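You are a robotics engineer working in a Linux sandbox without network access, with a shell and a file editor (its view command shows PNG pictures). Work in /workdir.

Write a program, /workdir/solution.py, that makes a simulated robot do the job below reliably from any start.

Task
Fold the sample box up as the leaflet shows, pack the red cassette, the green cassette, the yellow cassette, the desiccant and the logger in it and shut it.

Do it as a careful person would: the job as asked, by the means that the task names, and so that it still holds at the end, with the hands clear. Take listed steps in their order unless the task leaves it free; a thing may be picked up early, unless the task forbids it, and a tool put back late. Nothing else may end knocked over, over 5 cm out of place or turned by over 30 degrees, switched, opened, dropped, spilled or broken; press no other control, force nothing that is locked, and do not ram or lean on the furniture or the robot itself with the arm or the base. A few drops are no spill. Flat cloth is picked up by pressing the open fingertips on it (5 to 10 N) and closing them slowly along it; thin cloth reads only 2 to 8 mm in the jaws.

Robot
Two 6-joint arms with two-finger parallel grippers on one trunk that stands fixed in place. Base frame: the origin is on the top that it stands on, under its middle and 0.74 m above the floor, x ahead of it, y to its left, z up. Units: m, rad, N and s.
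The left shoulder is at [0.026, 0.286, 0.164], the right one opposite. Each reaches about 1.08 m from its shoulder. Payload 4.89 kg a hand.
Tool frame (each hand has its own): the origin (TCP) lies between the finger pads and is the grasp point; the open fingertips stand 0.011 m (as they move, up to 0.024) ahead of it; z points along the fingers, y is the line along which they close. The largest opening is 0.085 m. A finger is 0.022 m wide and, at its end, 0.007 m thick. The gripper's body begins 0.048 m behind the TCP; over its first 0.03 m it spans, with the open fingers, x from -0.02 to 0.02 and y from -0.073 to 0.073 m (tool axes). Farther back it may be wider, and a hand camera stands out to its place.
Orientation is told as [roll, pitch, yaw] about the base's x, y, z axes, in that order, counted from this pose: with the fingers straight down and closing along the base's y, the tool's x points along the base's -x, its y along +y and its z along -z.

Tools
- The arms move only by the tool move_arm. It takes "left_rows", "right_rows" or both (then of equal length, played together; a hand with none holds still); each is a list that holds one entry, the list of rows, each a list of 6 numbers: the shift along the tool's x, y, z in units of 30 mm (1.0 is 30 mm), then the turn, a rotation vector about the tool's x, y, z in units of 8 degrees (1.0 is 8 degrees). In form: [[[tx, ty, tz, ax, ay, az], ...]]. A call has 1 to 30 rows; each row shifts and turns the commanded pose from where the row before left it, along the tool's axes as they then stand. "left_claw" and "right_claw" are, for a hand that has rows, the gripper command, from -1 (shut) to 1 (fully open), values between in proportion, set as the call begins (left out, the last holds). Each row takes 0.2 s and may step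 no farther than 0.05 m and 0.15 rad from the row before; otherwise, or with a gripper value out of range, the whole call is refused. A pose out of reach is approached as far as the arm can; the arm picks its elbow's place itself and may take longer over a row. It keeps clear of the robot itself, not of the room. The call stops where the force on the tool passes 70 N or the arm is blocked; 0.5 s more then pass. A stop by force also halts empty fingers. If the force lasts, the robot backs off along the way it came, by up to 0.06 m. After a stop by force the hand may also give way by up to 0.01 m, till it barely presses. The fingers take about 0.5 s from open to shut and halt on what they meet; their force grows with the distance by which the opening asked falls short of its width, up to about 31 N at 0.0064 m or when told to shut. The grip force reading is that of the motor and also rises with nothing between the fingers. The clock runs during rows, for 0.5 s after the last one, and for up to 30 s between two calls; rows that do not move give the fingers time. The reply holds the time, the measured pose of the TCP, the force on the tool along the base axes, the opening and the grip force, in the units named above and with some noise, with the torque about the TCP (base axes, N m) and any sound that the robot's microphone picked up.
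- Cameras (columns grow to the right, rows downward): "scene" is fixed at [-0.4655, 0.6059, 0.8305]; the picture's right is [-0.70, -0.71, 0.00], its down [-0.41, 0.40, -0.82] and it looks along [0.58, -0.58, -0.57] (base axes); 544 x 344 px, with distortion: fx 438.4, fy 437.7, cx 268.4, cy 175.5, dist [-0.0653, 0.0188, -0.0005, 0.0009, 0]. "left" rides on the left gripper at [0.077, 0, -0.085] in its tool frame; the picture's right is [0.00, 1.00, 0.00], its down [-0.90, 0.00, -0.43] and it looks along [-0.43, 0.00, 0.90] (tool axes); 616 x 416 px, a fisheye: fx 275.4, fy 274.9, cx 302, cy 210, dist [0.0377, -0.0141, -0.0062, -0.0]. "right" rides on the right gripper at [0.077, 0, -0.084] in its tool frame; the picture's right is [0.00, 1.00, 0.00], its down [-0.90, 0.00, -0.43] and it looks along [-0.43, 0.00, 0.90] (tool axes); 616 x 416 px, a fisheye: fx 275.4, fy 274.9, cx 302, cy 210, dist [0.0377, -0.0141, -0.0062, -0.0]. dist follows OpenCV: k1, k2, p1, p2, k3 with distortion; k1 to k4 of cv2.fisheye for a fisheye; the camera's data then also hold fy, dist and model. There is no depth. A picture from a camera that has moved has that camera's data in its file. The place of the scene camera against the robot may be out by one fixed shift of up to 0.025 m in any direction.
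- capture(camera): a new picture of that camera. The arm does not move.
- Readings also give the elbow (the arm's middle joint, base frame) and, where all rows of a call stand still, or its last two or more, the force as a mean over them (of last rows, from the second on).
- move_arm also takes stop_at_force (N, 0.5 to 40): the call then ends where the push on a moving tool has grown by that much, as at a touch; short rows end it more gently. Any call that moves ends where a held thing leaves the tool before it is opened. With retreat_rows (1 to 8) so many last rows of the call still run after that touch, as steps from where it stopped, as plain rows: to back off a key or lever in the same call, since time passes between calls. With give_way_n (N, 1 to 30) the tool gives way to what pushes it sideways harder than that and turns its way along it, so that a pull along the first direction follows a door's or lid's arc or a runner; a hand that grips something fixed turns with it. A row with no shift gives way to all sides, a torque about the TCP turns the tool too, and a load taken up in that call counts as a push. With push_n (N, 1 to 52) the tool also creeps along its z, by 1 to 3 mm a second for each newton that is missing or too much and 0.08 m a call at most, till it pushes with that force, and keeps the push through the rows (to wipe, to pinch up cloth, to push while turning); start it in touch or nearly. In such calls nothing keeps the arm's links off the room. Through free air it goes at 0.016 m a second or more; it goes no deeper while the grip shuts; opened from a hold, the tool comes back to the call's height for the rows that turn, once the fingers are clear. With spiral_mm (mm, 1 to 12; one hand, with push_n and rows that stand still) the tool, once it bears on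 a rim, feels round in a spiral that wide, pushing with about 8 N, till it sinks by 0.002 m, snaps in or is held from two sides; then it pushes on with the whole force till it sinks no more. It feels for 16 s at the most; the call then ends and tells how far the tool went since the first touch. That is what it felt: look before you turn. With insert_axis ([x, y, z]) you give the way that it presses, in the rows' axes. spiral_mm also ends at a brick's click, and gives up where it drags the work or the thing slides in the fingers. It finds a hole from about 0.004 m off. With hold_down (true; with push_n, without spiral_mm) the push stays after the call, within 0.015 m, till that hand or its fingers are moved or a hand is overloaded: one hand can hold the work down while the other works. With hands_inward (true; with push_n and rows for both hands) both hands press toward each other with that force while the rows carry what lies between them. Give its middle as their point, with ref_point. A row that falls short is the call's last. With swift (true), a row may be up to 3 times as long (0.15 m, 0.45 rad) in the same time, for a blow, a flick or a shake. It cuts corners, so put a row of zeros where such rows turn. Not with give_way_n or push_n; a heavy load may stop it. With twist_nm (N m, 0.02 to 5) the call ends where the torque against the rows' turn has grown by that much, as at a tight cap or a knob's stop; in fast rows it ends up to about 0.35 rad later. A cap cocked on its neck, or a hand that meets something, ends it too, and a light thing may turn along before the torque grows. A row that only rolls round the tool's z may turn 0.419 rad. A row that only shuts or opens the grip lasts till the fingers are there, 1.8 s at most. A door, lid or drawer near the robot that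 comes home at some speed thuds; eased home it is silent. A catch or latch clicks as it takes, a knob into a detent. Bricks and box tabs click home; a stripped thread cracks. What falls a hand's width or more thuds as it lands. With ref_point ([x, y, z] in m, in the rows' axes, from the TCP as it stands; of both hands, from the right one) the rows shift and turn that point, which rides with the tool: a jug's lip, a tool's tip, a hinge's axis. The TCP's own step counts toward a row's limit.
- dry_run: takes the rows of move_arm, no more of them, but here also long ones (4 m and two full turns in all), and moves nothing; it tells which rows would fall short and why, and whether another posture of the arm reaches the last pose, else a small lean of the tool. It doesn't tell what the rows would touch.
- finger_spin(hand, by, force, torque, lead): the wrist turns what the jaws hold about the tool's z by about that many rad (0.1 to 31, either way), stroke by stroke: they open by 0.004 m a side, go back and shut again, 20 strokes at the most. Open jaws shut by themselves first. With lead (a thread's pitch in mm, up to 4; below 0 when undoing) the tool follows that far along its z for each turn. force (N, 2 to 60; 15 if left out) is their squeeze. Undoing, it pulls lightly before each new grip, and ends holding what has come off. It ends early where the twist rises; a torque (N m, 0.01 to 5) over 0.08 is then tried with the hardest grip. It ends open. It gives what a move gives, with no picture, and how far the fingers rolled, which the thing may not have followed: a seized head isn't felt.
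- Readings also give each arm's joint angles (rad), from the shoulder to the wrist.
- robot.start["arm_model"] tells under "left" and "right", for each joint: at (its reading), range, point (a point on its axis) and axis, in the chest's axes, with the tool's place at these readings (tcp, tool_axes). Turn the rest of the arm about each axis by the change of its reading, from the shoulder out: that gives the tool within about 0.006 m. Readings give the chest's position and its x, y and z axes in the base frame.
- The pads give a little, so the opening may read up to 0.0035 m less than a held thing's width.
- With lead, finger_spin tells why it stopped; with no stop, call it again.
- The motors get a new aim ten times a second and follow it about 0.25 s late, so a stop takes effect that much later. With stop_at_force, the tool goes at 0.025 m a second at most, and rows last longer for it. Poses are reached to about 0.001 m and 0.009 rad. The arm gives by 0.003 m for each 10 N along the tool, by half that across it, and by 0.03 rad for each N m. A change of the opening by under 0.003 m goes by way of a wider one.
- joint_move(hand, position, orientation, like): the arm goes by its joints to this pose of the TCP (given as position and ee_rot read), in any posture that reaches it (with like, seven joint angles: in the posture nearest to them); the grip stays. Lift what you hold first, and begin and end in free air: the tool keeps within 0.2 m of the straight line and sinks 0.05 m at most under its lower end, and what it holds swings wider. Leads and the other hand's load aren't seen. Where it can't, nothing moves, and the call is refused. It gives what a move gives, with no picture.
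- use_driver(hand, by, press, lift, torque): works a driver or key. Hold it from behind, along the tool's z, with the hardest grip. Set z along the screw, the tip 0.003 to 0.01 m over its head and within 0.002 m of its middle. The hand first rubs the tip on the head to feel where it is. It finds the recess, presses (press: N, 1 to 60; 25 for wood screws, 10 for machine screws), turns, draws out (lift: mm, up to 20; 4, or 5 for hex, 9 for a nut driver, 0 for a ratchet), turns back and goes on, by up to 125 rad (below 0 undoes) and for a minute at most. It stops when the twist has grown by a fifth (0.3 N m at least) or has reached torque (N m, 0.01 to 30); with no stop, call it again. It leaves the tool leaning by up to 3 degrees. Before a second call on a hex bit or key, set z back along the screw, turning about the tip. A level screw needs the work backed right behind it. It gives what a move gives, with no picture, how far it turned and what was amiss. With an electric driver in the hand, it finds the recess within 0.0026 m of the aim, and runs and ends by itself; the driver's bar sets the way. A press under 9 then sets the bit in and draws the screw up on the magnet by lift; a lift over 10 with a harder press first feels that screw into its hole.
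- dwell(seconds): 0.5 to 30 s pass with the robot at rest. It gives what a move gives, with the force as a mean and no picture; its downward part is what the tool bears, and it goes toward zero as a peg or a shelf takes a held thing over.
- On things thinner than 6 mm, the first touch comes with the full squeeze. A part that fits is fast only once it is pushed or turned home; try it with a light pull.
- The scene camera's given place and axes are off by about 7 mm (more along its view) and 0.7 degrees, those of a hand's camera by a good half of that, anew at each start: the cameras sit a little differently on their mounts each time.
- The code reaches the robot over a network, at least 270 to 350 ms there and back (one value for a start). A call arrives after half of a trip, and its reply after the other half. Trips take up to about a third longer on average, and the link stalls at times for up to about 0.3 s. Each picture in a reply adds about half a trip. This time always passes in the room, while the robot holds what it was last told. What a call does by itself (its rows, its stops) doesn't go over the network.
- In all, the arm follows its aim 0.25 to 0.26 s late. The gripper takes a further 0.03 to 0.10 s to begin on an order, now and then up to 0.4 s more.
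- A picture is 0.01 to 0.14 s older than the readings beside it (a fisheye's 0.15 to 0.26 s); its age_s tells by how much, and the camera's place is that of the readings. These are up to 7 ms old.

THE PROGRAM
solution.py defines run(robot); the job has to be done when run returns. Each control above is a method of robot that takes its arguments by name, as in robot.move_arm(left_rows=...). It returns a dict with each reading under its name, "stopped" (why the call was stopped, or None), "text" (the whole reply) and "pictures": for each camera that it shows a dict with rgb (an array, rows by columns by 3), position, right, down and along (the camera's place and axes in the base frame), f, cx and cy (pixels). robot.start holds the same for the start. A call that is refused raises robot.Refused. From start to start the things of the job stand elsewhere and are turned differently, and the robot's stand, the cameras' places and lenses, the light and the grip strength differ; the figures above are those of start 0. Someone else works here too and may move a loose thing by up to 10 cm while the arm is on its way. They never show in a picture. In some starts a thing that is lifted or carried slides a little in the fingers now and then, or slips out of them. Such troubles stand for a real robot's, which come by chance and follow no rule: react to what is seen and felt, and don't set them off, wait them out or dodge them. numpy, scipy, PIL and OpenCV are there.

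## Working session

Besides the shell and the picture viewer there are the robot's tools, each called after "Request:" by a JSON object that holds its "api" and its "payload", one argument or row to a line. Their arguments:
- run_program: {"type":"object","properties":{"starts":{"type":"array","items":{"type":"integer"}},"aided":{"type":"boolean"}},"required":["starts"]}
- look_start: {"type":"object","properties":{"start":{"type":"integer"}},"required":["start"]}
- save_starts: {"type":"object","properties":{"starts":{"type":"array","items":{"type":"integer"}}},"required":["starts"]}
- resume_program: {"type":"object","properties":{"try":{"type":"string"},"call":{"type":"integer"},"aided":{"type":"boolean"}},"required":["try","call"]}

Start 0 reads:
t: 0.0
left_position: [0.5373, 0.1612, 0.2666]
left_ee_rot: [0.0, 0.0, 0.0]
left_force: [-0.5, -0.2, 0.9]
left_wrist_torque: [-0.01, -0.01, -0.01]
left_opening: 0.0851
left_grasp_force: 0.0
left_joint angles: [0.248, 0.099, 0.0, 1.672, 1.772, 1.571, 0.248]
left_elbow: [0.1001, 0.403, 0.5888]
right_position: [0.5286, -0.1884, 0.3397]
right_ee_rot: [0.0, 0.0, 0.0]
right_force: [-0.1, -0.1, 0.0]
right_wrist_torque: [0.0, -0.01, -0.07]
right_opening: 0.0853
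right_grasp_force: 0.1
right_joint angles: [0.201, 0.031, 0.0, 1.557, 1.588, 1.571, 0.201]
right_elbow: [0.0723, -0.4115, 0.5892]
chest position: [-0.0002, -0.0001, 0.164]
chest axes: [[1.0, 0.0, 0.0], [0.0, 1.0, 0.0], [0.0, 0.0, 1.0]]
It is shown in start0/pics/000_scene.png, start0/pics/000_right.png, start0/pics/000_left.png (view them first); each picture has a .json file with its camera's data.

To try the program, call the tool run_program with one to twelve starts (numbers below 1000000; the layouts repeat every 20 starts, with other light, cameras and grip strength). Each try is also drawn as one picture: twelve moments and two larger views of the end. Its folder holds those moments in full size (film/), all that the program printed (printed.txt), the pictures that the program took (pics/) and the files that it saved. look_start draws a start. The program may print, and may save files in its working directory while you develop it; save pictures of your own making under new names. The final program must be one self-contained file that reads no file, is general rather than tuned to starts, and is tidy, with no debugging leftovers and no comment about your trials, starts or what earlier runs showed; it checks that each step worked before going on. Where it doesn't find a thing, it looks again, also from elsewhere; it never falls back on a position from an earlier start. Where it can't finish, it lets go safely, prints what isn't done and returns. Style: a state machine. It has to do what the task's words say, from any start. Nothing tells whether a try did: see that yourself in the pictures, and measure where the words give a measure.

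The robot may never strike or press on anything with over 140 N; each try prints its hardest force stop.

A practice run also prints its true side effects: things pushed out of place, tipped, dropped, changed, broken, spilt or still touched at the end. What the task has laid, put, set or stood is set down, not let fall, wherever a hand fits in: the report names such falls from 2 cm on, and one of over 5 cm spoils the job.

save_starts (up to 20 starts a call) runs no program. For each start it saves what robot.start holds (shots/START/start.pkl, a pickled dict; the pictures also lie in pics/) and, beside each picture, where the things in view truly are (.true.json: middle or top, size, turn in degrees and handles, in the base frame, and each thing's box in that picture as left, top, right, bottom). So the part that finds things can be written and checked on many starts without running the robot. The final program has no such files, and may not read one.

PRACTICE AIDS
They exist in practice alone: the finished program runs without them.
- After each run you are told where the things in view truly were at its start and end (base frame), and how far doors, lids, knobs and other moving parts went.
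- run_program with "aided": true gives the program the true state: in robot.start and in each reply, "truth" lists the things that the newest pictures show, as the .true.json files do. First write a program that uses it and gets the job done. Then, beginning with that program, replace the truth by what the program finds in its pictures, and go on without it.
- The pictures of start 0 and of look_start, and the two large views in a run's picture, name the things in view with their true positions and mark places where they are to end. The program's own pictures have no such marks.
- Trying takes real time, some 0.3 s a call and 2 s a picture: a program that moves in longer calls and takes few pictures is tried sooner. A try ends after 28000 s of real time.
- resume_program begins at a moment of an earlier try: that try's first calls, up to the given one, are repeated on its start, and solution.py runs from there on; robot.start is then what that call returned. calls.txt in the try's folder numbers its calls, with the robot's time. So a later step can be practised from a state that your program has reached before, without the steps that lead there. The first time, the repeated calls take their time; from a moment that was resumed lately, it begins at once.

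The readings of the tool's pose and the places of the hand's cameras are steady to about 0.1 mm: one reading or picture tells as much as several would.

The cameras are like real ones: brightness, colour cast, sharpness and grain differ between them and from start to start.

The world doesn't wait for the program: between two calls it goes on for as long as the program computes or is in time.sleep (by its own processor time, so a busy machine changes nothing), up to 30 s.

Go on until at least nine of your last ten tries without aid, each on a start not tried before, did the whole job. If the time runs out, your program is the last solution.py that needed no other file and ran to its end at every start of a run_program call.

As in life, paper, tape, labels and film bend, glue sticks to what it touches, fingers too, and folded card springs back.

```bash
cd /workdir; ls -laR . | head -50; cat start0/pics/*.json
```

```text
.:
total 16
drwxr-xr-x  4 agent agent 4096 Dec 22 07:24 .
drwxr-xr-x 22 root  root  4096 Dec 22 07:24 ..
drwxr-xr-x  2 agent agent 4096 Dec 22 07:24 pics
drwxr-xr-x  3 agent agent 4096 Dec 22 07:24 start0

./pics:
total 8
drwxr-xr-x 2 agent agent 4096 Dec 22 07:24 .
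drwxr-xr-x 4 agent agent 4096 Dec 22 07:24 ..

./start0:
total 12
drwxr-xr-x 3 agent agent 4096 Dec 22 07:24 .
drwxr-xr-x 4 agent agent 4096 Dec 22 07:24 ..
drwxr-xr-x 2 agent agent 4096 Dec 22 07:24 pics

./start0/pics:
total 868
drwxr-xr-x 2 agent agent   4096 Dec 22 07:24 .
drwxr-xr-x 3 agent agent   4096 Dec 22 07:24 ..
-rw-r--r-- 1 agent agent    271 Jan  1  1970 000_left.json
-rw-r--r-- 1 agent agent 291662 Jan  1  1970 000_left.png
-rw-r--r-- 1 agent agent    272 Jan  1  1970 000_right.json
-rw-r--r-- 1 agent agent 309297 Jan  1  1970 000_right.png
-rw-r--r-- 1 agent agent    279 Jan  1  1970 000_scene.json
-rw-r--r-- 1 agent agent 261579 Jan  1  1970 000_scene.png
{"position": [0.4606, 0.1595, 0.3521], "right": [0.0006, 1.0, -0.0003], "down": [0.9027, -0.0004, 0.4303], "along": [0.4303, -0.0006, -0.9027], "f": 275.4, "cx": 302.0, "cy": 210.0, "fy": 274.9, "dist": [0.0377, -0.0141, -0.0062, -0.0], "model": "fisheye", "age_s": 0.21}{"position": [0.4519, -0.1882, 0.4241], "right": [0.0006, 1.0, -0.0002], "down": [0.9026, -0.0005, 0.4304], "along": [0.4304, -0.0005, -0.9026], "f": 275.4, "cx": 302.0, "cy": 210.0, "fy": 274.9, "dist": [0.0377, -0.0141, -0.0062, -0.0], "model": "fisheye", "age_s": 0.18}{"position": [-0.4655, 0.6059, 0.8305], "right": [-0.7049, -0.7093, 0.0], "down": [-0.4066, 0.4041, -0.8194], "along": [0.5812, -0.5776, -0.5732], "f": 438.4, "cx": 268.4, "cy": 175.5, "fy": 437.7, "dist": [-0.0653, 0.0188, -0.0005, 0.0009, 0], "model": "radial", "age_s": 0.044}
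```

View /workdir/start0/pics/000_scene.png

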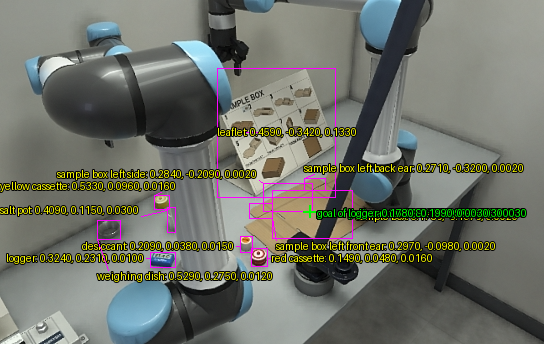

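View /workdir/start0/pics/000_right.png

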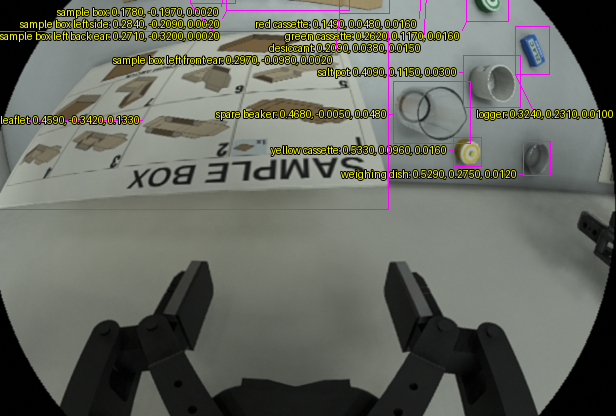

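View /workdir/start0/pics/000_left.png

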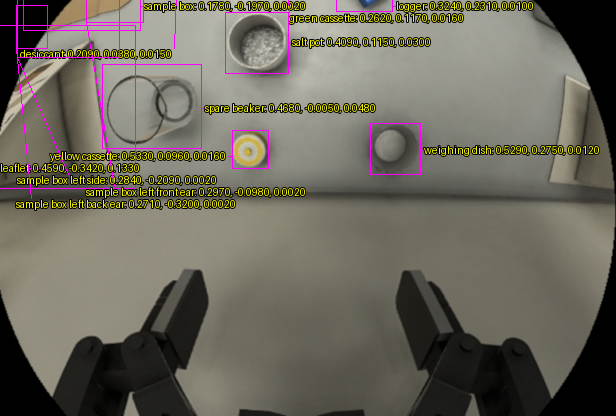

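Request:
{"api": "save_starts", "payload": {
  "starts": [0,1,2,3,4,5,6,7,8,9,10,11,12,13,14,15,16,17,18,19]
}}

```text
shots/0: start.pkl, pics/000_scene.true.json, pics/000_right.true.json, pics/000_left.true.json
shots/1: start.pkl, pics/000_scene.true.json, pics/000_right.true.json, pics/000_left.true.json
shots/2: start.pkl, pics/000_scene.true.json, pics/000_right.true.json, pics/000_left.true.json
shots/3: start.pkl, pics/000_scene.true.json, pics/000_right.true.json, pics/000_left.true.json
shots/4: start.pkl, pics/000_scene.true.json, pics/000_right.true.json, pics/000_left.true.json
shots/5: start.pkl, pics/000_scene.true.json, pics/000_right.true.json, pics/000_left.true.json
shots/6: start.pkl, pics/000_scene.true.json, pics/000_right.true.json, pics/000_left.true.json
shots/7: start.pkl, pics/000_scene.true.json, pics/000_right.true.json, pics/000_left.true.json
shots/8: start.pkl, pics/000_scene.true.json, pics/000_right.true.json, pics/000_left.true.json
shots/9: start.pkl, pics/000_scene.true.json, pics/000_right.true.json, pics/000_left.true.json
shots/10: start.pkl, pics/000_scene.true.json, pics/000_right.true.json, pics/000_left.true.json
shots/11: start.pkl, pics/000_scene.true.json, pics/000_right.true.json, pics/000_left.true.json
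shots/12: start.pkl, pics/000_scene.true.json, pics/000_right.true.json, pics/000_left.true.json
shots/13: start.pkl, pics/000_scene.true.json, pics/000_right.true.json, pics/000_left.true.json
shots/14: start.pkl, pics/000_scene.true.json, pics/000_right.true.json, pics/000_left.true.json
shots/15: start.pkl, pics/000_scene.true.json, pics/000_right.true.json, pics/000_left.true.json
shots/16: start.pkl, pics/000_scene.true.json, pics/000_right.true.json, pics/000_left.true.json
shots/17: start.pkl, pics/000_scene.true.json, pics/000_right.true.json, pics/000_left.true.json
shots/18: start.pkl, pics/000_scene.true.json, pics/000_right.true.json, pics/000_left.true.json
shots/19: start.pkl, pics/000_scene.true.json, pics/000_right.true.json, pics/000_left.true.json
```

```bash
cd /workdir; nproc; free -g; python3 -c "import cv2, scipy, numpy, PIL, sys; print(cv2.__version__, scipy.__version__, numpy.__version__, PIL.__version__, sys.version)"; pip list 2>/dev/null | head -50
```

```text
2
               total        used        free      shared  buff/cache   available
Mem:               3           0           3           0           0           3
Swap:              0           0           0
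4.12.0 1.16.1 2.3.5 12.3.0 3.13.15 (main, Aug  5 2026, 12:25:43) [GCC 15.3.0]
```

```bash
cd /workdir; ls shots/0 shots/0/pics; cat shots/0/pics/000_scene.true.json; echo; python3 -c "
import pickle
d=pickle.load(open('shots/0/start.pkl','rb'))
for k,v in d.items():
    if k=='pictures':
        for c,p in v.items(): print(c,{a:(b.shape if hasattr(b,'shape') and b.ndim>1 else b) for a,b in p.items()})
    else: print(k,repr(v))
"
```

```text
shots/0:
pics
start.pkl

shots/0/pics:
000_left.json
000_left.png
000_left.true.json
000_right.json
000_right.png
000_right.true.json
000_scene.json
000_scene.png
000_scene.true.json
{"time_s": 0.0, "things": [{"name": "sample box", "centre": [0.178, -0.197, 0.002], "size": [0.163, 0.173, 0.003], "yaw": 173.0, "tilt": 0, "foot_top_z": [0.0, 0.003], "box": [272, 190, 352, 238]}, {"name": "red cassette", "centre": [0.149, 0.048, 0.016], "size": [0.041, 0.041, 0.032], "yaw": -90.0, "tilt": 0, "foot_top_z": [0.0, 0.032], "box": [251, 248, 267, 266]}, {"name": "sample box inside", "top": [0.178, -0.199, 0.003], "size": [0.136, 0.136], "yaw": 173.0}, {"name": "green cassette", "centre": [0.262, 0.117, 0.016], "size": [0.041, 0.041, 0.032], "yaw": -131.0, "tilt": 0, "foot_top_z": [0.0, 0.032]}, {"name": "yellow cassette", "centre": [0.533, 0.096, 0.016], "size": [0.041, 0.041, 0.032], "yaw": 31.0, "tilt": 0, "foot_top_z": [0.0, 0.032], "box": [154, 195, 169, 209]}, {"name": "desiccant", "centre": [0.209, 0.038, 0.015], "size": [0.03, 0.03, 0.03], "yaw": 30.0, "tilt": 0, "foot_top_z": [0.0, 0.03], "box": [240, 236, 252, 252]}, {"name": "logger", "centre": [0.324, 0.231, 0.01], "size": [0.056, 0.034, 0.02], "yaw": -144.0, "tilt": 0, "foot_top_z": [0.0, 0.02], "box": [150, 252, 175, 267]}, {"name": "salt pot", "centre": [0.409, 0.115, 0.03],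 "size": [0.058, 0.057, 0.06], "yaw": -79.0, "tilt": 0, "foot_top_z": [0.0, 0.06], "box": [167, 207, 175, 232]}, {"name": "weighing dish", "centre": [0.529, 0.275, 0.012], "size": [0.062, 0.06, 0.023], "yaw": -95.0, "tilt": 0, "foot_top_z": [0.0, 0.023], "box": [97, 220, 120, 239]}, {"name": "spare beaker", "centre": [0.468, -0.005, 0.048], "size": [0.075, 0.071, 0.095], "yaw": -93.0, "tilt": 0, "foot_top_z": [0.0, 0.095]}, {"name": "leaflet", "centre": [0.459, -0.342, 0.133], "size": [0.42, 0.193, 0.265], "yaw": -88.0, "tilt": 0, "foot_top_z": [0.0, 0.265], "box": [217, 68, 335, 197]}, {"name": "sample box left side", "centre": [0.284, -0.209, 0.002], "moves": "turns", "axis": [-0.11, -0.99, 0.0], "pivot": [0.259, -0.207, 0.002], "now": 0.0, "shut_open": [90.0, 0.0], "box": [263, 183, 312, 211]}, {"name": "sample box left front ear", "centre": [0.297, -0.098, 0.002], "handles": [[0.29, -0.074, 0.002]], "moves": "turns", "axis": [0.99, -0.11, 0.0], "pivot": [0.294, -0.127, 0.002], "now": -0.0, "shut_open": [90.0, 0.0], "box": [249, 203, 272, 218]}, {"name": "sample box left back ear", "centre": [0.271, -0.32, 0.002], "handles": [[0.259, -0.34, 0.002]], "moves": "turns", "axis": [-0.99, 0.11, 0.0], "pivot": [0.275, -0.292, 0.002], "now": 0.0, "shut_open": [90.0, 0.0], "box": [304, 178, 325, 190]}]}
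stopped None
text 't: 0.0\nleft_position: [0.5373, 0.1612, 0.2666]\nleft_ee_rot: [0.0, 0.0, 0.0]\nleft_force: [-0.5, -0.2, 0.9]\nleft_wrist_torque: [-0.01, -0.01, -0.01]\nleft_opening: 0.0851\nleft_grasp_force: 0.0\nleft_joint angles: [0.248, 0.099, 0.0, 1.672, 1.772, 1.571, 0.248]\nleft_elbow: [0.1001, 0.403, 0.5888]\nright_position: [0.5286, -0.1884, 0.3397]\nright_ee_rot: [0.0, 0.0, 0.0]\nright_force: [-0.1, -0.1, 0.0]\nright_wrist_torque: [0.0, -0.01, -0.07]\nright_opening: 0.0853\nright_grasp_force: 0.1\nright_joint angles: [0.201, 0.031, 0.0, 1.557, 1.588, 1.571, 0.201]\nright_elbow: [0.0723, -0.4115, 0.5892]\nchest position: [-0.0002, -0.0001, 0.164]\nchest axes: [[1.0, 0.0, 0.0], [0.0, 1.0, 0.0], [0.0, 0.0, 1.0]]'
t 0.0
left_position [0.5373, 0.1612, 0.2666]
left_ee_rot [0.0, 0.0, 0.0]
left_force [-0.5, -0.2, 0.9]
left_wrist_torque [-0.01, -0.01, -0.01]
left_opening 0.0851
left_grasp_force 0.0
left_joint angles [0.248, 0.099, 0.0, 1.672, 1.772, 1.571, 0.248]
left_elbow [0.1001, 0.403, 0.5888]
right_position [0.5286, -0.1884, 0.3397]
right_ee_rot [0.0, 0.0, 0.0]
right_force [-0.1, -0.1, 0.0]
right_wrist_torque [0.0, -0.01, -0.07]
right_opening 0.0853
right_grasp_force 0.1
right_joint angles [0.201, 0.031, 0.0, 1.557, 1.588, 1.571, 0.201]
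right_elbow [0.0723, -0.4115, 0.5892]
chest position [-0.0002, -0.0001, 0.164]
chest axes [[1.0, 0.0, 0.0], [0.0, 1.0, 0.0], [0.0, 0.0, 1.0]]
scene {'position': array([-0.4655,  0.6059,  0.8305]), 'right': array([-0.7049, -0.7093,  0.    ]), 'down': array([-0.4066,  0.4041, -0.8194]), 'along': array([ 0.5812, -0.5776, -0.5732]), 'f': 438.4, 'cx': 268.4, 'cy': 175.5, 'fy': 437.7, 'dist': array([-0.0653,  0.0188, -0.0005,  0.0009,  0.    ]), 'model': 'radial', 'age_s': 0.044, 'rgb': (344, 544, 3)}
right {'position': array([ 0.4519, -0.1882,  0.4241]), 'right': array([ 6.e-04,  1.e+00, -2.e-04]), 'down': array([ 9.026e-01, -5.000e-04,  4.304e-01]), 'along': array([ 4.304e-01, -5.000e-04, -9.026e-01]), 'f': 275.4, 'cx': 302.0, 'cy': 210.0, 'fy': 274.9, 'dist': array([ 0.0377, -0.0141, -0.0062, -0.    ]), 'model': 'fisheye', 'age_s': 0.18, 'rgb': (416, 616, 3)}
left {'position': array([0.4606, 0.1595, 0.3521]), 'right': array([ 6.e-04,  1.e+00, -3.e-04]), 'down': array([ 9.027e-01, -4.000e-04,  4.303e-01]), 'along': array([ 4.303e-01, -6.000e-04, -9.027e-01]), 'f': 275.4, 'cx': 302.0, 'cy': 210.0, 'fy': 274.9, 'dist': array([ 0.0377, -0.0141, -0.0062, -0.    ]), 'model': 'fisheye', 'age_s': 0.21, 'rgb': (416, 616, 3)}
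arm_model {'left': {'at': [0.24766, 0.09983, 0.0, 1.67168, 1.77133, 1.57062, 0.24766], 'range': [[-2.96706, 2.96706], [-1.65806, 1.95477], [0.0, 0.0], [0.03491, 2.86234], [-1.15192, 4.76475], [-2.96706, 2.96706], [-3.05433, 3.05433]], 'point': [[0.06, 0.42, 0.0], [0.0262, 0.2862, 0.0], [0.0262, 0.2862, 0.0], [0.0993, 0.4028, 0.4229], [0.4717, 0.3086, 0.3448], [0.4406, 0.1855, 0.3448], [0.5375, 0.161, 0.2448]], 'axis': [[0.0, 0.0, -1.0], [0.2452, 0.9695, 0.0], [0.0, 0.0, 0.0], [0.2452, 0.9695, 0.0], [-0.2452, -0.9695, 0.0], [0.9695, -0.2452, 0.0], [0.0001, 0.0001, 1.0]], 'slides': [False, False, False, False, False, False, False], 'tcp': [0.5375, 0.161, 0.1027], 'tool_axes': [[-1.0, 0.0, 0.0001], [0.0, 1.0, -0.0001], [-0.0001, -0.0001, -1.0]]}, 'right': {'at': [0.19984, 0.03124, 0.0, 1.55718, 1.58842, 1.5708, 0.19984], 'range': [[-2.96706, 2.96706], [-1.65806, 1.95477], [0.0, 0.0], [0.03491, 2.86234], [-1.15192, 4.76475], [-2.96706, 2.96706], [-3.05433, 3.05433]], 'point': [[0.06, -0.42, 0.0], [0.0326, -0.2847, 0.0], [0.0326, -0.2847, 0.0], [0.0716, -0.4105, 0.4248], [0.4557, -0.3327, 0.4179], [0.4305, -0.2082, 0.4179], [0.5285, -0.1884, 0.3179]], 'axis': [[0.0, 0.0, 1.0], [-0.1985, 0.9801, 0.0], [0.0, 0.0, 0.0], [-0.1985, 0.9801, 0.0], [0.1985, -0.9801, 0.0], [-0.9801, -0.1985, 0.0], [0.0, 0.0001, -1.0]], 'slides': [False, False, False, False, False, False, False], 'tcp': [0.5285, -0.1884, 0.1759], 'tool_axes': [[-1.0, 0.0, 0.0], [0.0, 1.0, 0.0001], [0.0, 0.0001, -1.0]]}}
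```

```bash
cd /workdir; mkdir -p v; python3 -c "
from PIL import Image
import pickle
for cam,sc in (('scene',1),):
    W,H=544,344
    for part in range(2):
        im=Image.new('RGB',(W*3,H*4))
        for i in range(12):
            s=part*10+i
            if s>=20: continue
            d=pickle.load(open(f'shots/{s}/start.pkl','rb'))
            im.paste(Image.fromarray(d['pictures'][cam]['rgb']).resize((W,H)),((i%3)*W,(i//3)*H))
        im.save(f'v/all_{cam}_{part}.png')
d=pickle.load(open('shots/0/start.pkl','rb'))
Image.fromarray(d['pictures']['scene']['rgb']).resize((544*3,344*3),Image.LANCZOS).save('v/s0.png')
"
python3 - <<'E'
import json,pickle
for s in range(20):
    T={}
    for c in ('scene','left','right'):
        for t in json.load(open(f'/workdir/shots/{s}/pics/000_{c}.true.json'))['things']:
            T[t['name']]=t
    d=pickle.load(open(f'/workdir/shots/{s}/start.pkl','rb'))
    print('---',s,d['left_position'],d['right_position'],d['chest position'],d['pictures']['scene']['position'])
    for n,t in T.items():
        print('   ',n,t.get('centre',t.get('top')),t.get('size'),t.get('yaw'))
E
```

```text
--- 0 [0.5373, 0.1612, 0.2666] [0.5286, -0.1884, 0.3397] [-0.0002, -0.0001, 0.164] [-0.4655  0.6059  0.8305]
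    sample box [0.178, -0.197, 0.002] [0.163, 0.173, 0.003] 173.0
    red cassette [0.149, 0.048, 0.016] [0.041, 0.041, 0.032] -90.0
    sample box inside [0.178, -0.199, 0.003] [0.136, 0.136] 173.0
    green cassette [0.262, 0.117, 0.016] [0.041, 0.041, 0.032] -131.0
    yellow cassette [0.533, 0.096, 0.016] [0.041, 0.041, 0.032] 31.0
    desiccant [0.209, 0.038, 0.015] [0.03, 0.03, 0.03] 30.0
    logger [0.324, 0.231, 0.01] [0.056, 0.034, 0.02] -144.0
    salt pot [0.409, 0.115, 0.03] [0.058, 0.057, 0.06] -79.0
    weighing dish [0.529, 0.275, 0.012] [0.062, 0.06, 0.023] -95.0
    spare beaker [0.468, -0.005, 0.048] [0.075, 0.071, 0.095] -93.0
    leaflet [0.459, -0.342, 0.133] [0.42, 0.193, 0.265] -88.0
    sample box left side [0.284, -0.209, 0.002] None None
    sample box left front ear [0.297, -0.098, 0.002] None None
    sample box left back ear [0.271, -0.32, 0.002] None None
--- 1 [0.5116, 0.2299, 0.3307] [0.5213, -0.2075, 0.2877] [-0.0001, 0.0001, 0.164] [-0.359   0.8102  0.7927]
    sample box [0.104, -0.228, 0.002] [0.163, 0.173, 0.003] -178.0
    red cassette [0.287, 0.042, 0.016] [0.041, 0.041, 0.032] 123.0
    sample box inside [0.104, -0.23, 0.003] [0.136, 0.136] -178.0
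    green cassette [0.532, 0.114, 0.016] [0.041, 0.041, 0.032] -6.0
    yellow cassette [0.54, 0.029, 0.016] [0.041, 0.041, 0.032] 153.0
    desiccant [0.445, 0.213, 0.015] [0.03, 0.03, 0.03] -14.0
    logger [0.331, 0.227, 0.01] [0.056, 0.034, 0.02] -66.0
    spare beaker [0.468, -0.055, 0.048] [0.075, 0.071, 0.095] -93.0
    weighing dish [0.529, 0.225, 0.012] [0.062, 0.06, 0.023] -95.0
    leaflet [0.391, -0.446, 0.133] [0.42, 0.193, 0.265] -92.0
    salt pot [0.409, 0.065, 0.03] [0.058, 0.057, 0.06] -79.0
    sample box left side [0.211, -0.224, 0.002] None None
    sample box left front ear [0.206, -0.112, 0.002] None None
    sample box left back ear [0.215, -0.335, 0.002] None None
--- 2 [0.4777, 0.2945, 0.2884] [0.4692, -0.0734, 0.2582] [-0.0001, 0.0002, 0.1641] [-0.0823  0.0046  0.8144]
    sample box [0.162, -0.084, 0.002] [0.163, 0.173, 0.003] -180.0
    red cassette [0.579, 0.252, 0.016] [0.041, 0.041, 0.032] 159.0
    sample box inside [0.162, -0.086, 0.003] [0.136, 0.136] -180.0
    green cassette [0.603, 0.17, 0.016] [0.041, 0.041, 0.032] -23.0
    yellow cassette [0.258, 0.168, 0.016] [0.041, 0.041, 0.032] -113.0
    desiccant [0.336, -0.142, 0.015] [0.03, 0.03, 0.03] -75.0
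    logger [0.449, 0.303, 0.01] [0.056, 0.034, 0.02] 104.0
    leaflet [0.513, -0.252, 0.133] [0.42, 0.193, 0.265] -87.0
    salt pot [0.459, 0.215, 0.03] [0.058, 0.057, 0.06] -79.0
    spare beaker [0.518, 0.095, 0.048] [0.075, 0.071, 0.095] -93.0
    weighing dish [0.579, 0.375, 0.012] [0.062, 0.06, 0.023] -95.0
    sample box left side [0.269, -0.083, 0.002] None None
    sample box left front ear [0.268, 0.029, 0.002] None None
    sample box left back ear [0.27, -0.195, 0.002] None None
    sample box left lid wing [0.26, -0.305, 0.002] None None
    sample box front wall [0.162, 0.028, 0.002] None None
--- 3 [0.5425, 0.3419, 0.2533] [0.4636, -0.1023, 0.2832] [-0.0001, 0.0002, 0.1641] [-1.071   1.6356  0.7972]
    sample box [0.064, -0.205, 0.002] [0.163, 0.173, 0.003] -155.0
    red cassette [0.364, 0.279, 0.016] [0.041, 0.041, 0.032] 63.0
    green cassette [0.541, 0.096, 0.016] [0.041, 0.041, 0.032] 143.0
    yellow cassette [0.27, -0.067, 0.016] [0.041, 0.041, 0.032] -111.0
    desiccant [0.362, 0.21, 0.015] [0.03, 0.03, 0.03] -169.0
    logger [0.095, 0.057, 0.01] [0.056, 0.034, 0.02] -163.0
    spare beaker [0.468, -0.055, 0.048] [0.075, 0.071, 0.095] -93.0
    weighing dish [0.529, 0.225, 0.012] [0.062, 0.06, 0.023] -95.0
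    salt pot [0.409, 0.065, 0.03] [0.058, 0.057, 0.06] -79.0
    leaflet [0.449, -0.354, 0.133] [0.42, 0.193, 0.265] -98.0
    sample box left back ear [0.208, -0.261, 0.002] None None
    sample box left side [0.161, -0.16, 0.002] None None
    sample box left lid wing [0.245, -0.365, 0.002] None None
--- 4 [0.4325, 0.1951, 0.2428] [0.3637, -0.1365, 0.2696] [-0.0001, -0.0, 0.1639] [-0.1646 -0.1916  1.0759]
    sample box [0.066, -0.204, 0.002] [0.163, 0.173, 0.003] 135.0
    red cassette [0.115, 0.13, 0.016] [0.041, 0.041, 0.032] -46.0
    sample box inside [0.065, -0.206, 0.003] [0.136, 0.136] 135.0
    green cassette [0.396, 0.325, 0.016] [0.041, 0.041, 0.032] -2.0
    yellow cassette [0.235, 0.053, 0.016] [0.041, 0.041, 0.032] 36.0
    desiccant [0.243, -0.073, 0.015] [0.03, 0.03, 0.03] 76.0
    logger [0.203, 0.183, 0.01] [0.056, 0.034, 0.02] 169.0
    leaflet [0.405, -0.261, 0.133] [0.42, 0.193, 0.265] -83.0
    salt pot [0.359, 0.165, 0.03] [0.058, 0.057, 0.06] -79.0
    spare beaker [0.418, 0.045, 0.048] [0.075, 0.071, 0.095] -93.0
    weighing dish [0.479, 0.325, 0.012] [0.062, 0.06, 0.023] -95.0
    sample box left front ear [0.221, -0.199, 0.002] None None
    sample box inner wall [0.184, -0.085, 0.002] None None
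    sample box wall top [0.165, -0.105, 0.002] None None
    sample box front wall [0.145, -0.125, 0.002] None None
    sample box left side [0.142, -0.279, 0.002] None None
--- 5 [0.4437, 0.3433, 0.3034] [0.4744, -0.0178, 0.2892] [-0.0001, -0.0, 0.1639] [-0.0936  0.011   0.8068]
    sample box [0.081, -0.169, 0.002] [0.163, 0.173, 0.003] -168.0
    red cassette [0.284, -0.01, 0.016] [0.041, 0.041, 0.032] -62.0
    sample box inside [0.081, -0.17, 0.003] [0.136, 0.136] -168.0
    green cassette [0.214, 0.284, 0.016] [0.041, 0.041, 0.032] 166.0
    yellow cassette [0.249, 0.138, 0.016] [0.041, 0.041, 0.032] 109.0
    desiccant [0.325, 0.304, 0.015] [0.03, 0.03, 0.03] 77.0
    logger [0.456, 0.255, 0.01] [0.056, 0.034, 0.02] 86.0
    spare beaker [0.468, 0.045, 0.048] [0.075, 0.071, 0.095] -93.0
    weighing dish [0.529, 0.325, 0.012] [0.062, 0.06, 0.023] -95.0
    salt pot [0.409, 0.165, 0.03] [0.058, 0.057, 0.06] -79.0
    leaflet [0.404, -0.357, 0.133] [0.42, 0.193, 0.265] -96.0
    sample box left front ear [0.162, -0.037, 0.002] None None
    sample box left side [0.186, -0.147, 0.002] None None
--- 6 [0.5515, 0.257, 0.2413] [0.4494, -0.1535, 0.2744] [0.0, 0.0, 0.1639] [-0.0127 -0.7549  0.7583]
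    sample box [0.204, -0.178, 0.002] [0.163, 0.173, 0.003] 179.0
    red cassette [0.38, -0.075, 0.016] [0.041, 0.041, 0.032] 38.0
    sample box inside [0.204, -0.18, 0.003] [0.136, 0.136] 179.0
    green cassette [0.573, 0.102, 0.016] [0.041, 0.041, 0.032] 92.0
    yellow cassette [0.341, 0.034, 0.016] [0.041, 0.041, 0.032] 37.0
    desiccant [0.226, 0.145, 0.015] [0.03, 0.03, 0.03] -10.0
    logger [0.345, 0.146, 0.01] [0.056, 0.034, 0.02] 6.0
    weighing dish [0.579, 0.275, 0.012] [0.062, 0.06, 0.023] -95.0
    salt pot [0.459, 0.115, 0.03] [0.058, 0.057, 0.06] -79.0
    leaflet [0.511, -0.349, 0.133] [0.42, 0.193, 0.265] -84.0
    spare beaker [0.518, -0.005, 0.048] [0.075, 0.071, 0.095] -93.0
    sample box left side [0.311, -0.181, 0.002] None None
    sample box left front ear [0.313, -0.068, 0.002] None None
    sample box left back ear [0.308, -0.292, 0.002] None None
    sample box front wall [0.206, -0.067, 0.002] None None
    sample box wall top [0.207, -0.038, 0.002] None None
--- 7 [0.5257, 0.1967, 0.2703] [0.5764, -0.1829, 0.2332] [0.0001, -0.0001, 0.1641] [-0.0733  0.0047  0.8221]
    sample box [0.178, -0.228, 0.002] [0.163, 0.173, 0.003] 173.0
    red cassette [0.364, 0.276, 0.016] [0.041, 0.041, 0.032] -160.0
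    sample box inside [0.177, -0.23, 0.003] [0.136, 0.136] 173.0
    green cassette [0.198, 0.09, 0.016] [0.041, 0.041, 0.032] -166.0
    yellow cassette [0.156, 0.221, 0.016] [0.041, 0.041, 0.032] -150.0
    desiccant [0.427, -0.124, 0.015] [0.03, 0.03, 0.03] -119.0
    logger [0.539, 0.094, 0.01] [0.056, 0.034, 0.02] -51.0
    salt pot [0.459, 0.115, 0.03] [0.058, 0.057, 0.06] -79.0
    spare beaker [0.518, -0.005, 0.048] [0.075, 0.071, 0.095] -93.0
    weighing dish [0.579, 0.275, 0.012] [0.062, 0.06, 0.023] -95.0
    leaflet [0.458, -0.387, 0.133] [0.42, 0.193, 0.265] -99.0
    sample box left front ear [0.296, -0.129, 0.002] None None
    sample box left side [0.284, -0.241, 0.002] None None
    sample box left back ear [0.271, -0.351, 0.002] None None
--- 8 [0.5255, 0.1966, 0.3215] [0.4997, -0.368, 0.2846] [-0.0, -0.0002, 0.1638] [-0.2659  0.2154  0.9389]
    sample box [0.102, -0.197, 0.002] [0.163, 0.173, 0.003] 147.0
    red cassette [0.184, 0.078, 0.016] [0.041, 0.041, 0.032] 101.0
    green cassette [0.499, -0.08, 0.016] [0.041, 0.041, 0.032] 1.0
    yellow cassette [0.249, 0.035, 0.016] [0.041, 0.041, 0.032] -70.0
    desiccant [0.344, 0.053, 0.015] [0.03, 0.03, 0.03] -1.0
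    logger [0.217, 0.262, 0.01] [0.056, 0.034, 0.02] -44.0
    leaflet [0.424, -0.35, 0.133] [0.42, 0.193, 0.265] -82.0
    weighing dish [0.529, 0.275, 0.012] [0.062, 0.06, 0.023] -95.0
    salt pot [0.409, 0.115, 0.03] [0.058, 0.057, 0.06] -79.0
    spare beaker [0.468, -0.005, 0.048] [0.075, 0.071, 0.095] -93.0
    sample box left front ear [0.252, -0.16, 0.002] None None
    sample box left side [0.192, -0.255, 0.002] None None
--- 9 [0.5064, 0.241, 0.3317] [0.5341, -0.1716, 0.2773] [-0.0, -0.0, 0.164] [-0.0807 -0.0365  0.8226]
    sample box [0.145, -0.22, 0.002] [0.163, 0.173, 0.003] 149.0
    red cassette [0.35, 0.124, 0.016] [0.041, 0.041, 0.032] -92.0
    sample box inside [0.145, -0.221, 0.003] [0.136, 0.136] 149.0
    green cassette [0.596, 0.092, 0.016] [0.041, 0.041, 0.032] 143.0
    yellow cassette [0.147, 0.195, 0.016] [0.041, 0.041, 0.032] 81.0
    desiccant [0.315, 0.053, 0.015] [0.03, 0.03, 0.03] -166.0
    logger [0.482, 0.265, 0.01] [0.056, 0.034, 0.02] 132.0
    leaflet [0.439, -0.299, 0.133] [0.42, 0.193, 0.265] -97.0
    spare beaker [0.518, -0.005, 0.048] [0.075, 0.071, 0.095] -93.0
    weighing dish [0.579, 0.275, 0.012] [0.062, 0.06, 0.023] -95.0
    salt pot [0.459, 0.115, 0.03] [0.058, 0.057, 0.06] -79.0
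    sample box left front ear [0.295, -0.179, 0.002] None None
    sample box left side [0.237, -0.275, 0.002] None None
    sample box inner wall [0.232, -0.076, 0.002] None None
    sample box wall top [0.218, -0.1, 0.002] None None
    sample box front wall [0.203, -0.124, 0.002] None None
--- 10 [0.5879, 0.3628, 0.3167] [0.5251, -0.1969, 0.3059] [-0.0001, -0.0001, 0.1639] [-0.303   0.4463  0.7888]
    sample box [0.2, -0.25, 0.002] [0.163, 0.173, 0.003] 177.0
    red cassette [0.479, 0.24, 0.016] [0.041, 0.041, 0.032] 9.0
    sample box inside [0.2, -0.252, 0.003] [0.136, 0.136] 177.0
    green cassette [0.296, 0.186, 0.016] [0.041, 0.041, 0.032] 145.0
    yellow cassette [0.265, -0.022, 0.016] [0.041, 0.041, 0.032] 72.0
    desiccant [0.304, 0.11, 0.015] [0.03, 0.03, 0.03] 74.0
    logger [0.556, 0.135, 0.01] [0.056, 0.034, 0.02] -51.0
    leaflet [0.454, -0.285, 0.133] [0.42, 0.193, 0.265] -90.0
    weighing dish [0.579, 0.275, 0.012] [0.062, 0.06, 0.023] -95.0
    spare beaker [0.518, -0.005, 0.048] [0.075, 0.071, 0.095] -93.0
    sample box left front ear [0.313, -0.144, 0.002] None None
    sample box left side [0.307, -0.256, 0.002] None None
    salt pot [0.459, 0.115, 0.03] [0.058, 0.057, 0.06] -79.0
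    sample box left back ear [0.301, -0.367, 0.002] None None
    sample box front wall [0.206, -0.139, 0.002] None None
    sample box wall top [0.208, -0.11, 0.002] None None
--- 11 [0.5318, 0.179, 0.2361] [0.5109, -0.2323, 0.2744] [-0.0, 0.0, 0.164] [-0.0847 -0.0058  0.8125]
    sample box [0.149, -0.244, 0.002] [0.163, 0.173, 0.003] -163.0
    red cassette [0.44, 0.359, 0.016] [0.041, 0.041, 0.032] -123.0
    sample box inside [0.149, -0.246, 0.003] [0.136, 0.136] -163.0
    green cassette [0.416, 0.028, 0.016] [0.041, 0.041, 0.032] -44.0
    yellow cassette [0.335, 0.054, 0.016] [0.041, 0.041, 0.032] -41.0
    desiccant [0.335, 0.224, 0.015] [0.03, 0.03, 0.03] 68.0
    logger [0.575, 0.084, 0.01] [0.056, 0.034, 0.02] 126.0
    leaflet [0.48, -0.339, 0.133] [0.42, 0.193, 0.265] -89.0
    salt pot [0.459, 0.115, 0.03] [0.058, 0.057, 0.06] -79.0
    weighing dish [0.579, 0.275, 0.012] [0.062, 0.06, 0.023] -95.0
    spare beaker [0.518, -0.005, 0.048] [0.075, 0.071, 0.095] -93.0
    sample box left back ear [0.283, -0.32, 0.002] None None
    sample box left side [0.251, -0.213, 0.002] None None
    sample box left lid wing [0.306, -0.428, 0.002] None None
    sample box left front ear [0.218, -0.106, 0.002] None None
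    sample box back wall [0.182, -0.351, 0.002] None None
--- 12 [0.5271, 0.1922, 0.2464] [0.4544, -0.3292, 0.3226] [0.0, 0.0002, 0.164] [-0.3532  0.7376  0.8992]
    sample box [0.093, -0.239, 0.002] [0.163, 0.173, 0.003] 166.0
    red cassette [0.38, 0.258, 0.016] [0.041, 0.041, 0.032] 163.0
    sample box inside [0.093, -0.241, 0.003] [0.136, 0.136] 166.0
    green cassette [0.509, 0.063, 0.016] [0.041, 0.041, 0.032] 14.0
    yellow cassette [0.325, -0.023, 0.016] [0.041, 0.041, 0.032] -95.0
    desiccant [0.545, -0.055, 0.015] [0.03, 0.03, 0.03] -33.0
    logger [0.345, 0.158, 0.01] [0.056, 0.034, 0.02] -144.0
    weighing dish [0.529, 0.225, 0.012] [0.062, 0.06, 0.023] -95.0
    leaflet [0.382, -0.36, 0.133] [0.42, 0.193, 0.265] -94.0
    salt pot [0.409, 0.065, 0.03] [0.058, 0.057, 0.06] -79.0
    spare beaker [0.468, -0.055, 0.048] [0.075, 0.071, 0.095] -93.0
    sample box left side [0.197, -0.264, 0.002] None None
    sample box left back ear [0.171, -0.372, 0.002] None None
    sample box left front ear [0.223, -0.155, 0.002] None None
--- 13 [0.4841, 0.2835, 0.2834] [0.5406, -0.1498, 0.2968] [-0.0, 0.0001, 0.1639] [0.1609 0.7431 0.3529]
    sample box [0.191, -0.213, 0.002] [0.163, 0.173, 0.003] 174.0
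    red cassette [0.397, 0.074, 0.016] [0.041, 0.041, 0.032] 12.0
    sample box inside [0.191, -0.215, 0.003] [0.136, 0.136] 174.0
    green cassette [0.227, 0.189, 0.016] [0.041, 0.041, 0.032] 30.0
    yellow cassette [0.384, 0.243, 0.016] [0.041, 0.041, 0.032] -166.0
    desiccant [0.606, 0.063, 0.015] [0.03, 0.03, 0.03] 25.0
    logger [0.358, 0.156, 0.01] [0.056, 0.034, 0.02] -140.0
    leaflet [0.464, -0.27, 0.133] [0.42, 0.193, 0.265] -107.0
    salt pot [0.459, 0.165, 0.03] [0.058, 0.057, 0.06] -79.0
    weighing dish [0.579, 0.325, 0.012] [0.062, 0.06, 0.023] -95.0
    spare beaker [0.518, 0.045, 0.048] [0.075, 0.071, 0.095] -93.0
    sample box left front ear [0.309, -0.114, 0.002] None None
    sample box left side [0.297, -0.225, 0.002] None None
    sample box left back ear [0.284, -0.336, 0.002] None None
--- 14 [0.5543, 0.0878, 0.308] [0.5903, -0.3983, 0.3305] [-0.0001, -0.0, 0.164] [-0.0816 -0.0137  0.8158]
    sample box [0.154, -0.231, 0.002] [0.163, 0.173, 0.003] 167.0
    red cassette [0.355, 0.098, 0.016] [0.041, 0.041, 0.032] 43.0
    sample box inside [0.154, -0.233, 0.003] [0.136, 0.136] 167.0
    green cassette [0.491, -0.096, 0.016] [0.041, 0.041, 0.032] -139.0
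    yellow cassette [0.412, 0.221, 0.016] [0.041, 0.041, 0.032] 124.0
    desiccant [0.361, -0.088, 0.015] [0.03, 0.03, 0.03] -46.0
    logger [0.247, 0.071, 0.01] [0.056, 0.034, 0.02] -126.0
    spare beaker [0.518, -0.005, 0.048] [0.075, 0.071, 0.095] -93.0
    leaflet [0.458, -0.4, 0.133] [0.42, 0.193, 0.265] -90.0
    salt pot [0.459, 0.115, 0.03] [0.058, 0.057, 0.06] -79.0
    weighing dish [0.579, 0.275, 0.012] [0.062, 0.06, 0.023] -95.0
--- 15 [0.509, 0.3058, 0.2981] [0.546, -0.1286, 0.3348] [-0.0, 0.0, 0.164] [-0.7143  0.8396  1.2038]
    sample box [0.165, -0.211, 0.002] [0.163, 0.173, 0.003] 145.0
    red cassette [0.573, 0.12, 0.016] [0.041, 0.041, 0.032] 3.0
    sample box inside [0.164, -0.212, 0.003] [0.136, 0.136] 145.0
    green cassette [0.35, 0.283, 0.016] [0.041, 0.041, 0.032] -133.0
    yellow cassette [0.349, 0.184, 0.016] [0.041, 0.041, 0.032] -158.0
    desiccant [0.243, 0.109, 0.015] [0.03, 0.03, 0.03] -149.0
    logger [0.16, 0.085, 0.01] [0.056, 0.034, 0.02] 161.0
    weighing dish [0.579, 0.275, 0.012] [0.062, 0.06, 0.023] -95.0
    spare beaker [0.518, -0.005, 0.048] [0.075, 0.071, 0.095] -93.0
    salt pot [0.459, 0.115, 0.03] [0.058, 0.057, 0.06] -79.0
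    leaflet [0.508, -0.349, 0.133] [0.42, 0.193, 0.265] -89.0
    sample box left front ear [0.316, -0.179, 0.002] None None
    sample box inner wall [0.261, -0.073, 0.002] None None
--- 16 [0.5202, 0.2105, 0.3009] [0.435, -0.1901, 0.2657] [-0.0001, 0.0002, 0.1641] [-0.1464 -0.1033  1.0557]
    sample box [0.1, -0.197, 0.002] [0.163, 0.173, 0.003] 146.0
    red cassette [0.424, 0.288, 0.016] [0.041, 0.041, 0.032] -178.0
    sample box inside [0.099, -0.199, 0.003] [0.136, 0.136] 146.0
    green cassette [0.33, 0.047, 0.016] [0.041, 0.041, 0.032] -79.0
    yellow cassette [0.323, -0.029, 0.016] [0.041, 0.041, 0.032] 163.0
    desiccant [0.241, 0.223, 0.015] [0.03, 0.03, 0.03] 35.0
    logger [0.245, 0.0, 0.01] [0.056, 0.034, 0.02] -55.0
    leaflet [0.471, -0.271, 0.133] [0.42, 0.193, 0.265] -91.0
    salt pot [0.409, 0.165, 0.03] [0.058, 0.057, 0.06] -79.0
    spare beaker [0.468, 0.045, 0.048] [0.075, 0.071, 0.095] -93.0
    weighing dish [0.529, 0.325, 0.012] [0.062, 0.06, 0.023] -95.0
    sample box left front ear [0.252, -0.164, 0.002] None None
    sample box left side [0.189, -0.257, 0.002] None None
    sample box inner wall [0.194, -0.058, 0.002] None None
    sample box wall top [0.179, -0.081, 0.002] None None
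    sample box front wall [0.163, -0.105, 0.002] None None
--- 17 [0.518, 0.2153, 0.2789] [0.5584, -0.2568, 0.2415] [0.0003, -0.0001, 0.164] [-0.3193  0.4028  0.65  ]
    sample box [0.202, -0.196, 0.002] [0.163, 0.173, 0.003] -168.0
    red cassette [0.285, 0.248, 0.016] [0.041, 0.041, 0.032] 138.0
    sample box inside [0.203, -0.197, 0.003] [0.136, 0.136] -168.0
    green cassette [0.381, 0.025, 0.016] [0.041, 0.041, 0.032] 82.0
    yellow cassette [0.1, 0.103, 0.016] [0.041, 0.041, 0.032] 149.0
    desiccant [0.611, -0.01, 0.015] [0.03, 0.03, 0.03] 17.0
    logger [0.587, 0.164, 0.01] [0.056, 0.034, 0.02] 20.0
    leaflet [0.472, -0.314, 0.133] [0.42, 0.193, 0.265] -84.0
    salt pot [0.459, 0.165, 0.03] [0.058, 0.057, 0.06] -79.0
    spare beaker [0.518, 0.045, 0.048] [0.075, 0.071, 0.095] -93.0
    weighing dish [0.579, 0.325, 0.012] [0.062, 0.06, 0.023] -95.0
    sample box left back ear [0.33, -0.281, 0.002] None None
    sample box left lid wing [0.344, -0.391, 0.002] None None
    sample box left side [0.307, -0.173, 0.002] None None
    sample box back wall [0.227, -0.305, 0.002] None None
    sample box left front ear [0.282, -0.063, 0.002] None None
--- 18 [0.5145, 0.2236, 0.2325] [0.5142, -0.2242, 0.2979] [0.0, 0.0001, 0.1639] [-0.1833  0.2675  0.8865]
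    sample box [0.177, -0.224, 0.002] [0.163, 0.173, 0.003] 156.0
    red cassette [0.383, 0.092, 0.016] [0.041, 0.041, 0.032] -117.0
    sample box inside [0.176, -0.226, 0.003] [0.136, 0.136] 156.0
    green cassette [0.599, 0.077, 0.016] [0.041, 0.041, 0.032] 144.0
    yellow cassette [0.246, 0.077, 0.016] [0.041, 0.041, 0.032] 26.0
    desiccant [0.365, 0.222, 0.015] [0.03, 0.03, 0.03] 15.0
    logger [0.46, 0.248, 0.01] [0.056, 0.034, 0.02] -109.0
    leaflet [0.466, -0.286, 0.133] [0.42, 0.193, 0.265] -85.0
    weighing dish [0.579, 0.275, 0.012] [0.062, 0.06, 0.023] -95.0
    salt pot [0.459, 0.115, 0.03] [0.058, 0.057, 0.06] -79.0
    spare beaker [0.518, -0.005, 0.048] [0.075, 0.071, 0.095] -93.0
    sample box left front ear [0.32, -0.164, 0.002] None None
    sample box left side [0.275, -0.267, 0.002] None None
    sample box wall top [0.234, -0.096, 0.002] None None
    sample box front wall [0.222, -0.122, 0.002] None None
    sample box inner wall [0.245, -0.07, 0.002] None None
--- 19 [0.5095, 0.4004, 0.2763] [0.3879, 0.0113, 0.2705] [0.0001, -0.0, 0.1639] [-0.5574  0.7308  0.9087]
    sample box [0.143, -0.179, 0.002] [0.163, 0.173, 0.003] 145.0
    red cassette [0.552, 0.275, 0.016] [0.041, 0.041, 0.032] 75.0
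    sample box inside [0.142, -0.18, 0.003] [0.136, 0.136] 145.0
    green cassette [0.208, 0.334, 0.016] [0.041, 0.041, 0.032] -88.0
    yellow cassette [0.267, 0.227, 0.016] [0.041, 0.041, 0.032] -78.0
    desiccant [0.404, 0.043, 0.015] [0.03, 0.03, 0.03] -24.0
    logger [0.093, 0.11, 0.01] [0.056, 0.034, 0.02] 111.0
    spare beaker [0.518, 0.095, 0.048] [0.075, 0.071, 0.095] -93.0
    weighing dish [0.579, 0.375, 0.012] [0.062, 0.06, 0.023] -95.0
    sample box inner wall [0.24, -0.042, 0.002] None None
    salt pot [0.459, 0.215, 0.03] [0.058, 0.057, 0.06] -79.0
    leaflet [0.443, -0.24, 0.133] [0.42, 0.193, 0.265] -84.0
    sample box wall top [0.223, -0.064, 0.002] None None
    sample box left front ear [0.294, -0.148, 0.002] None None
    sample box front wall [0.207, -0.088, 0.002] None None
    sample box right front ear [0.12, -0.026, 0.002] None None
```

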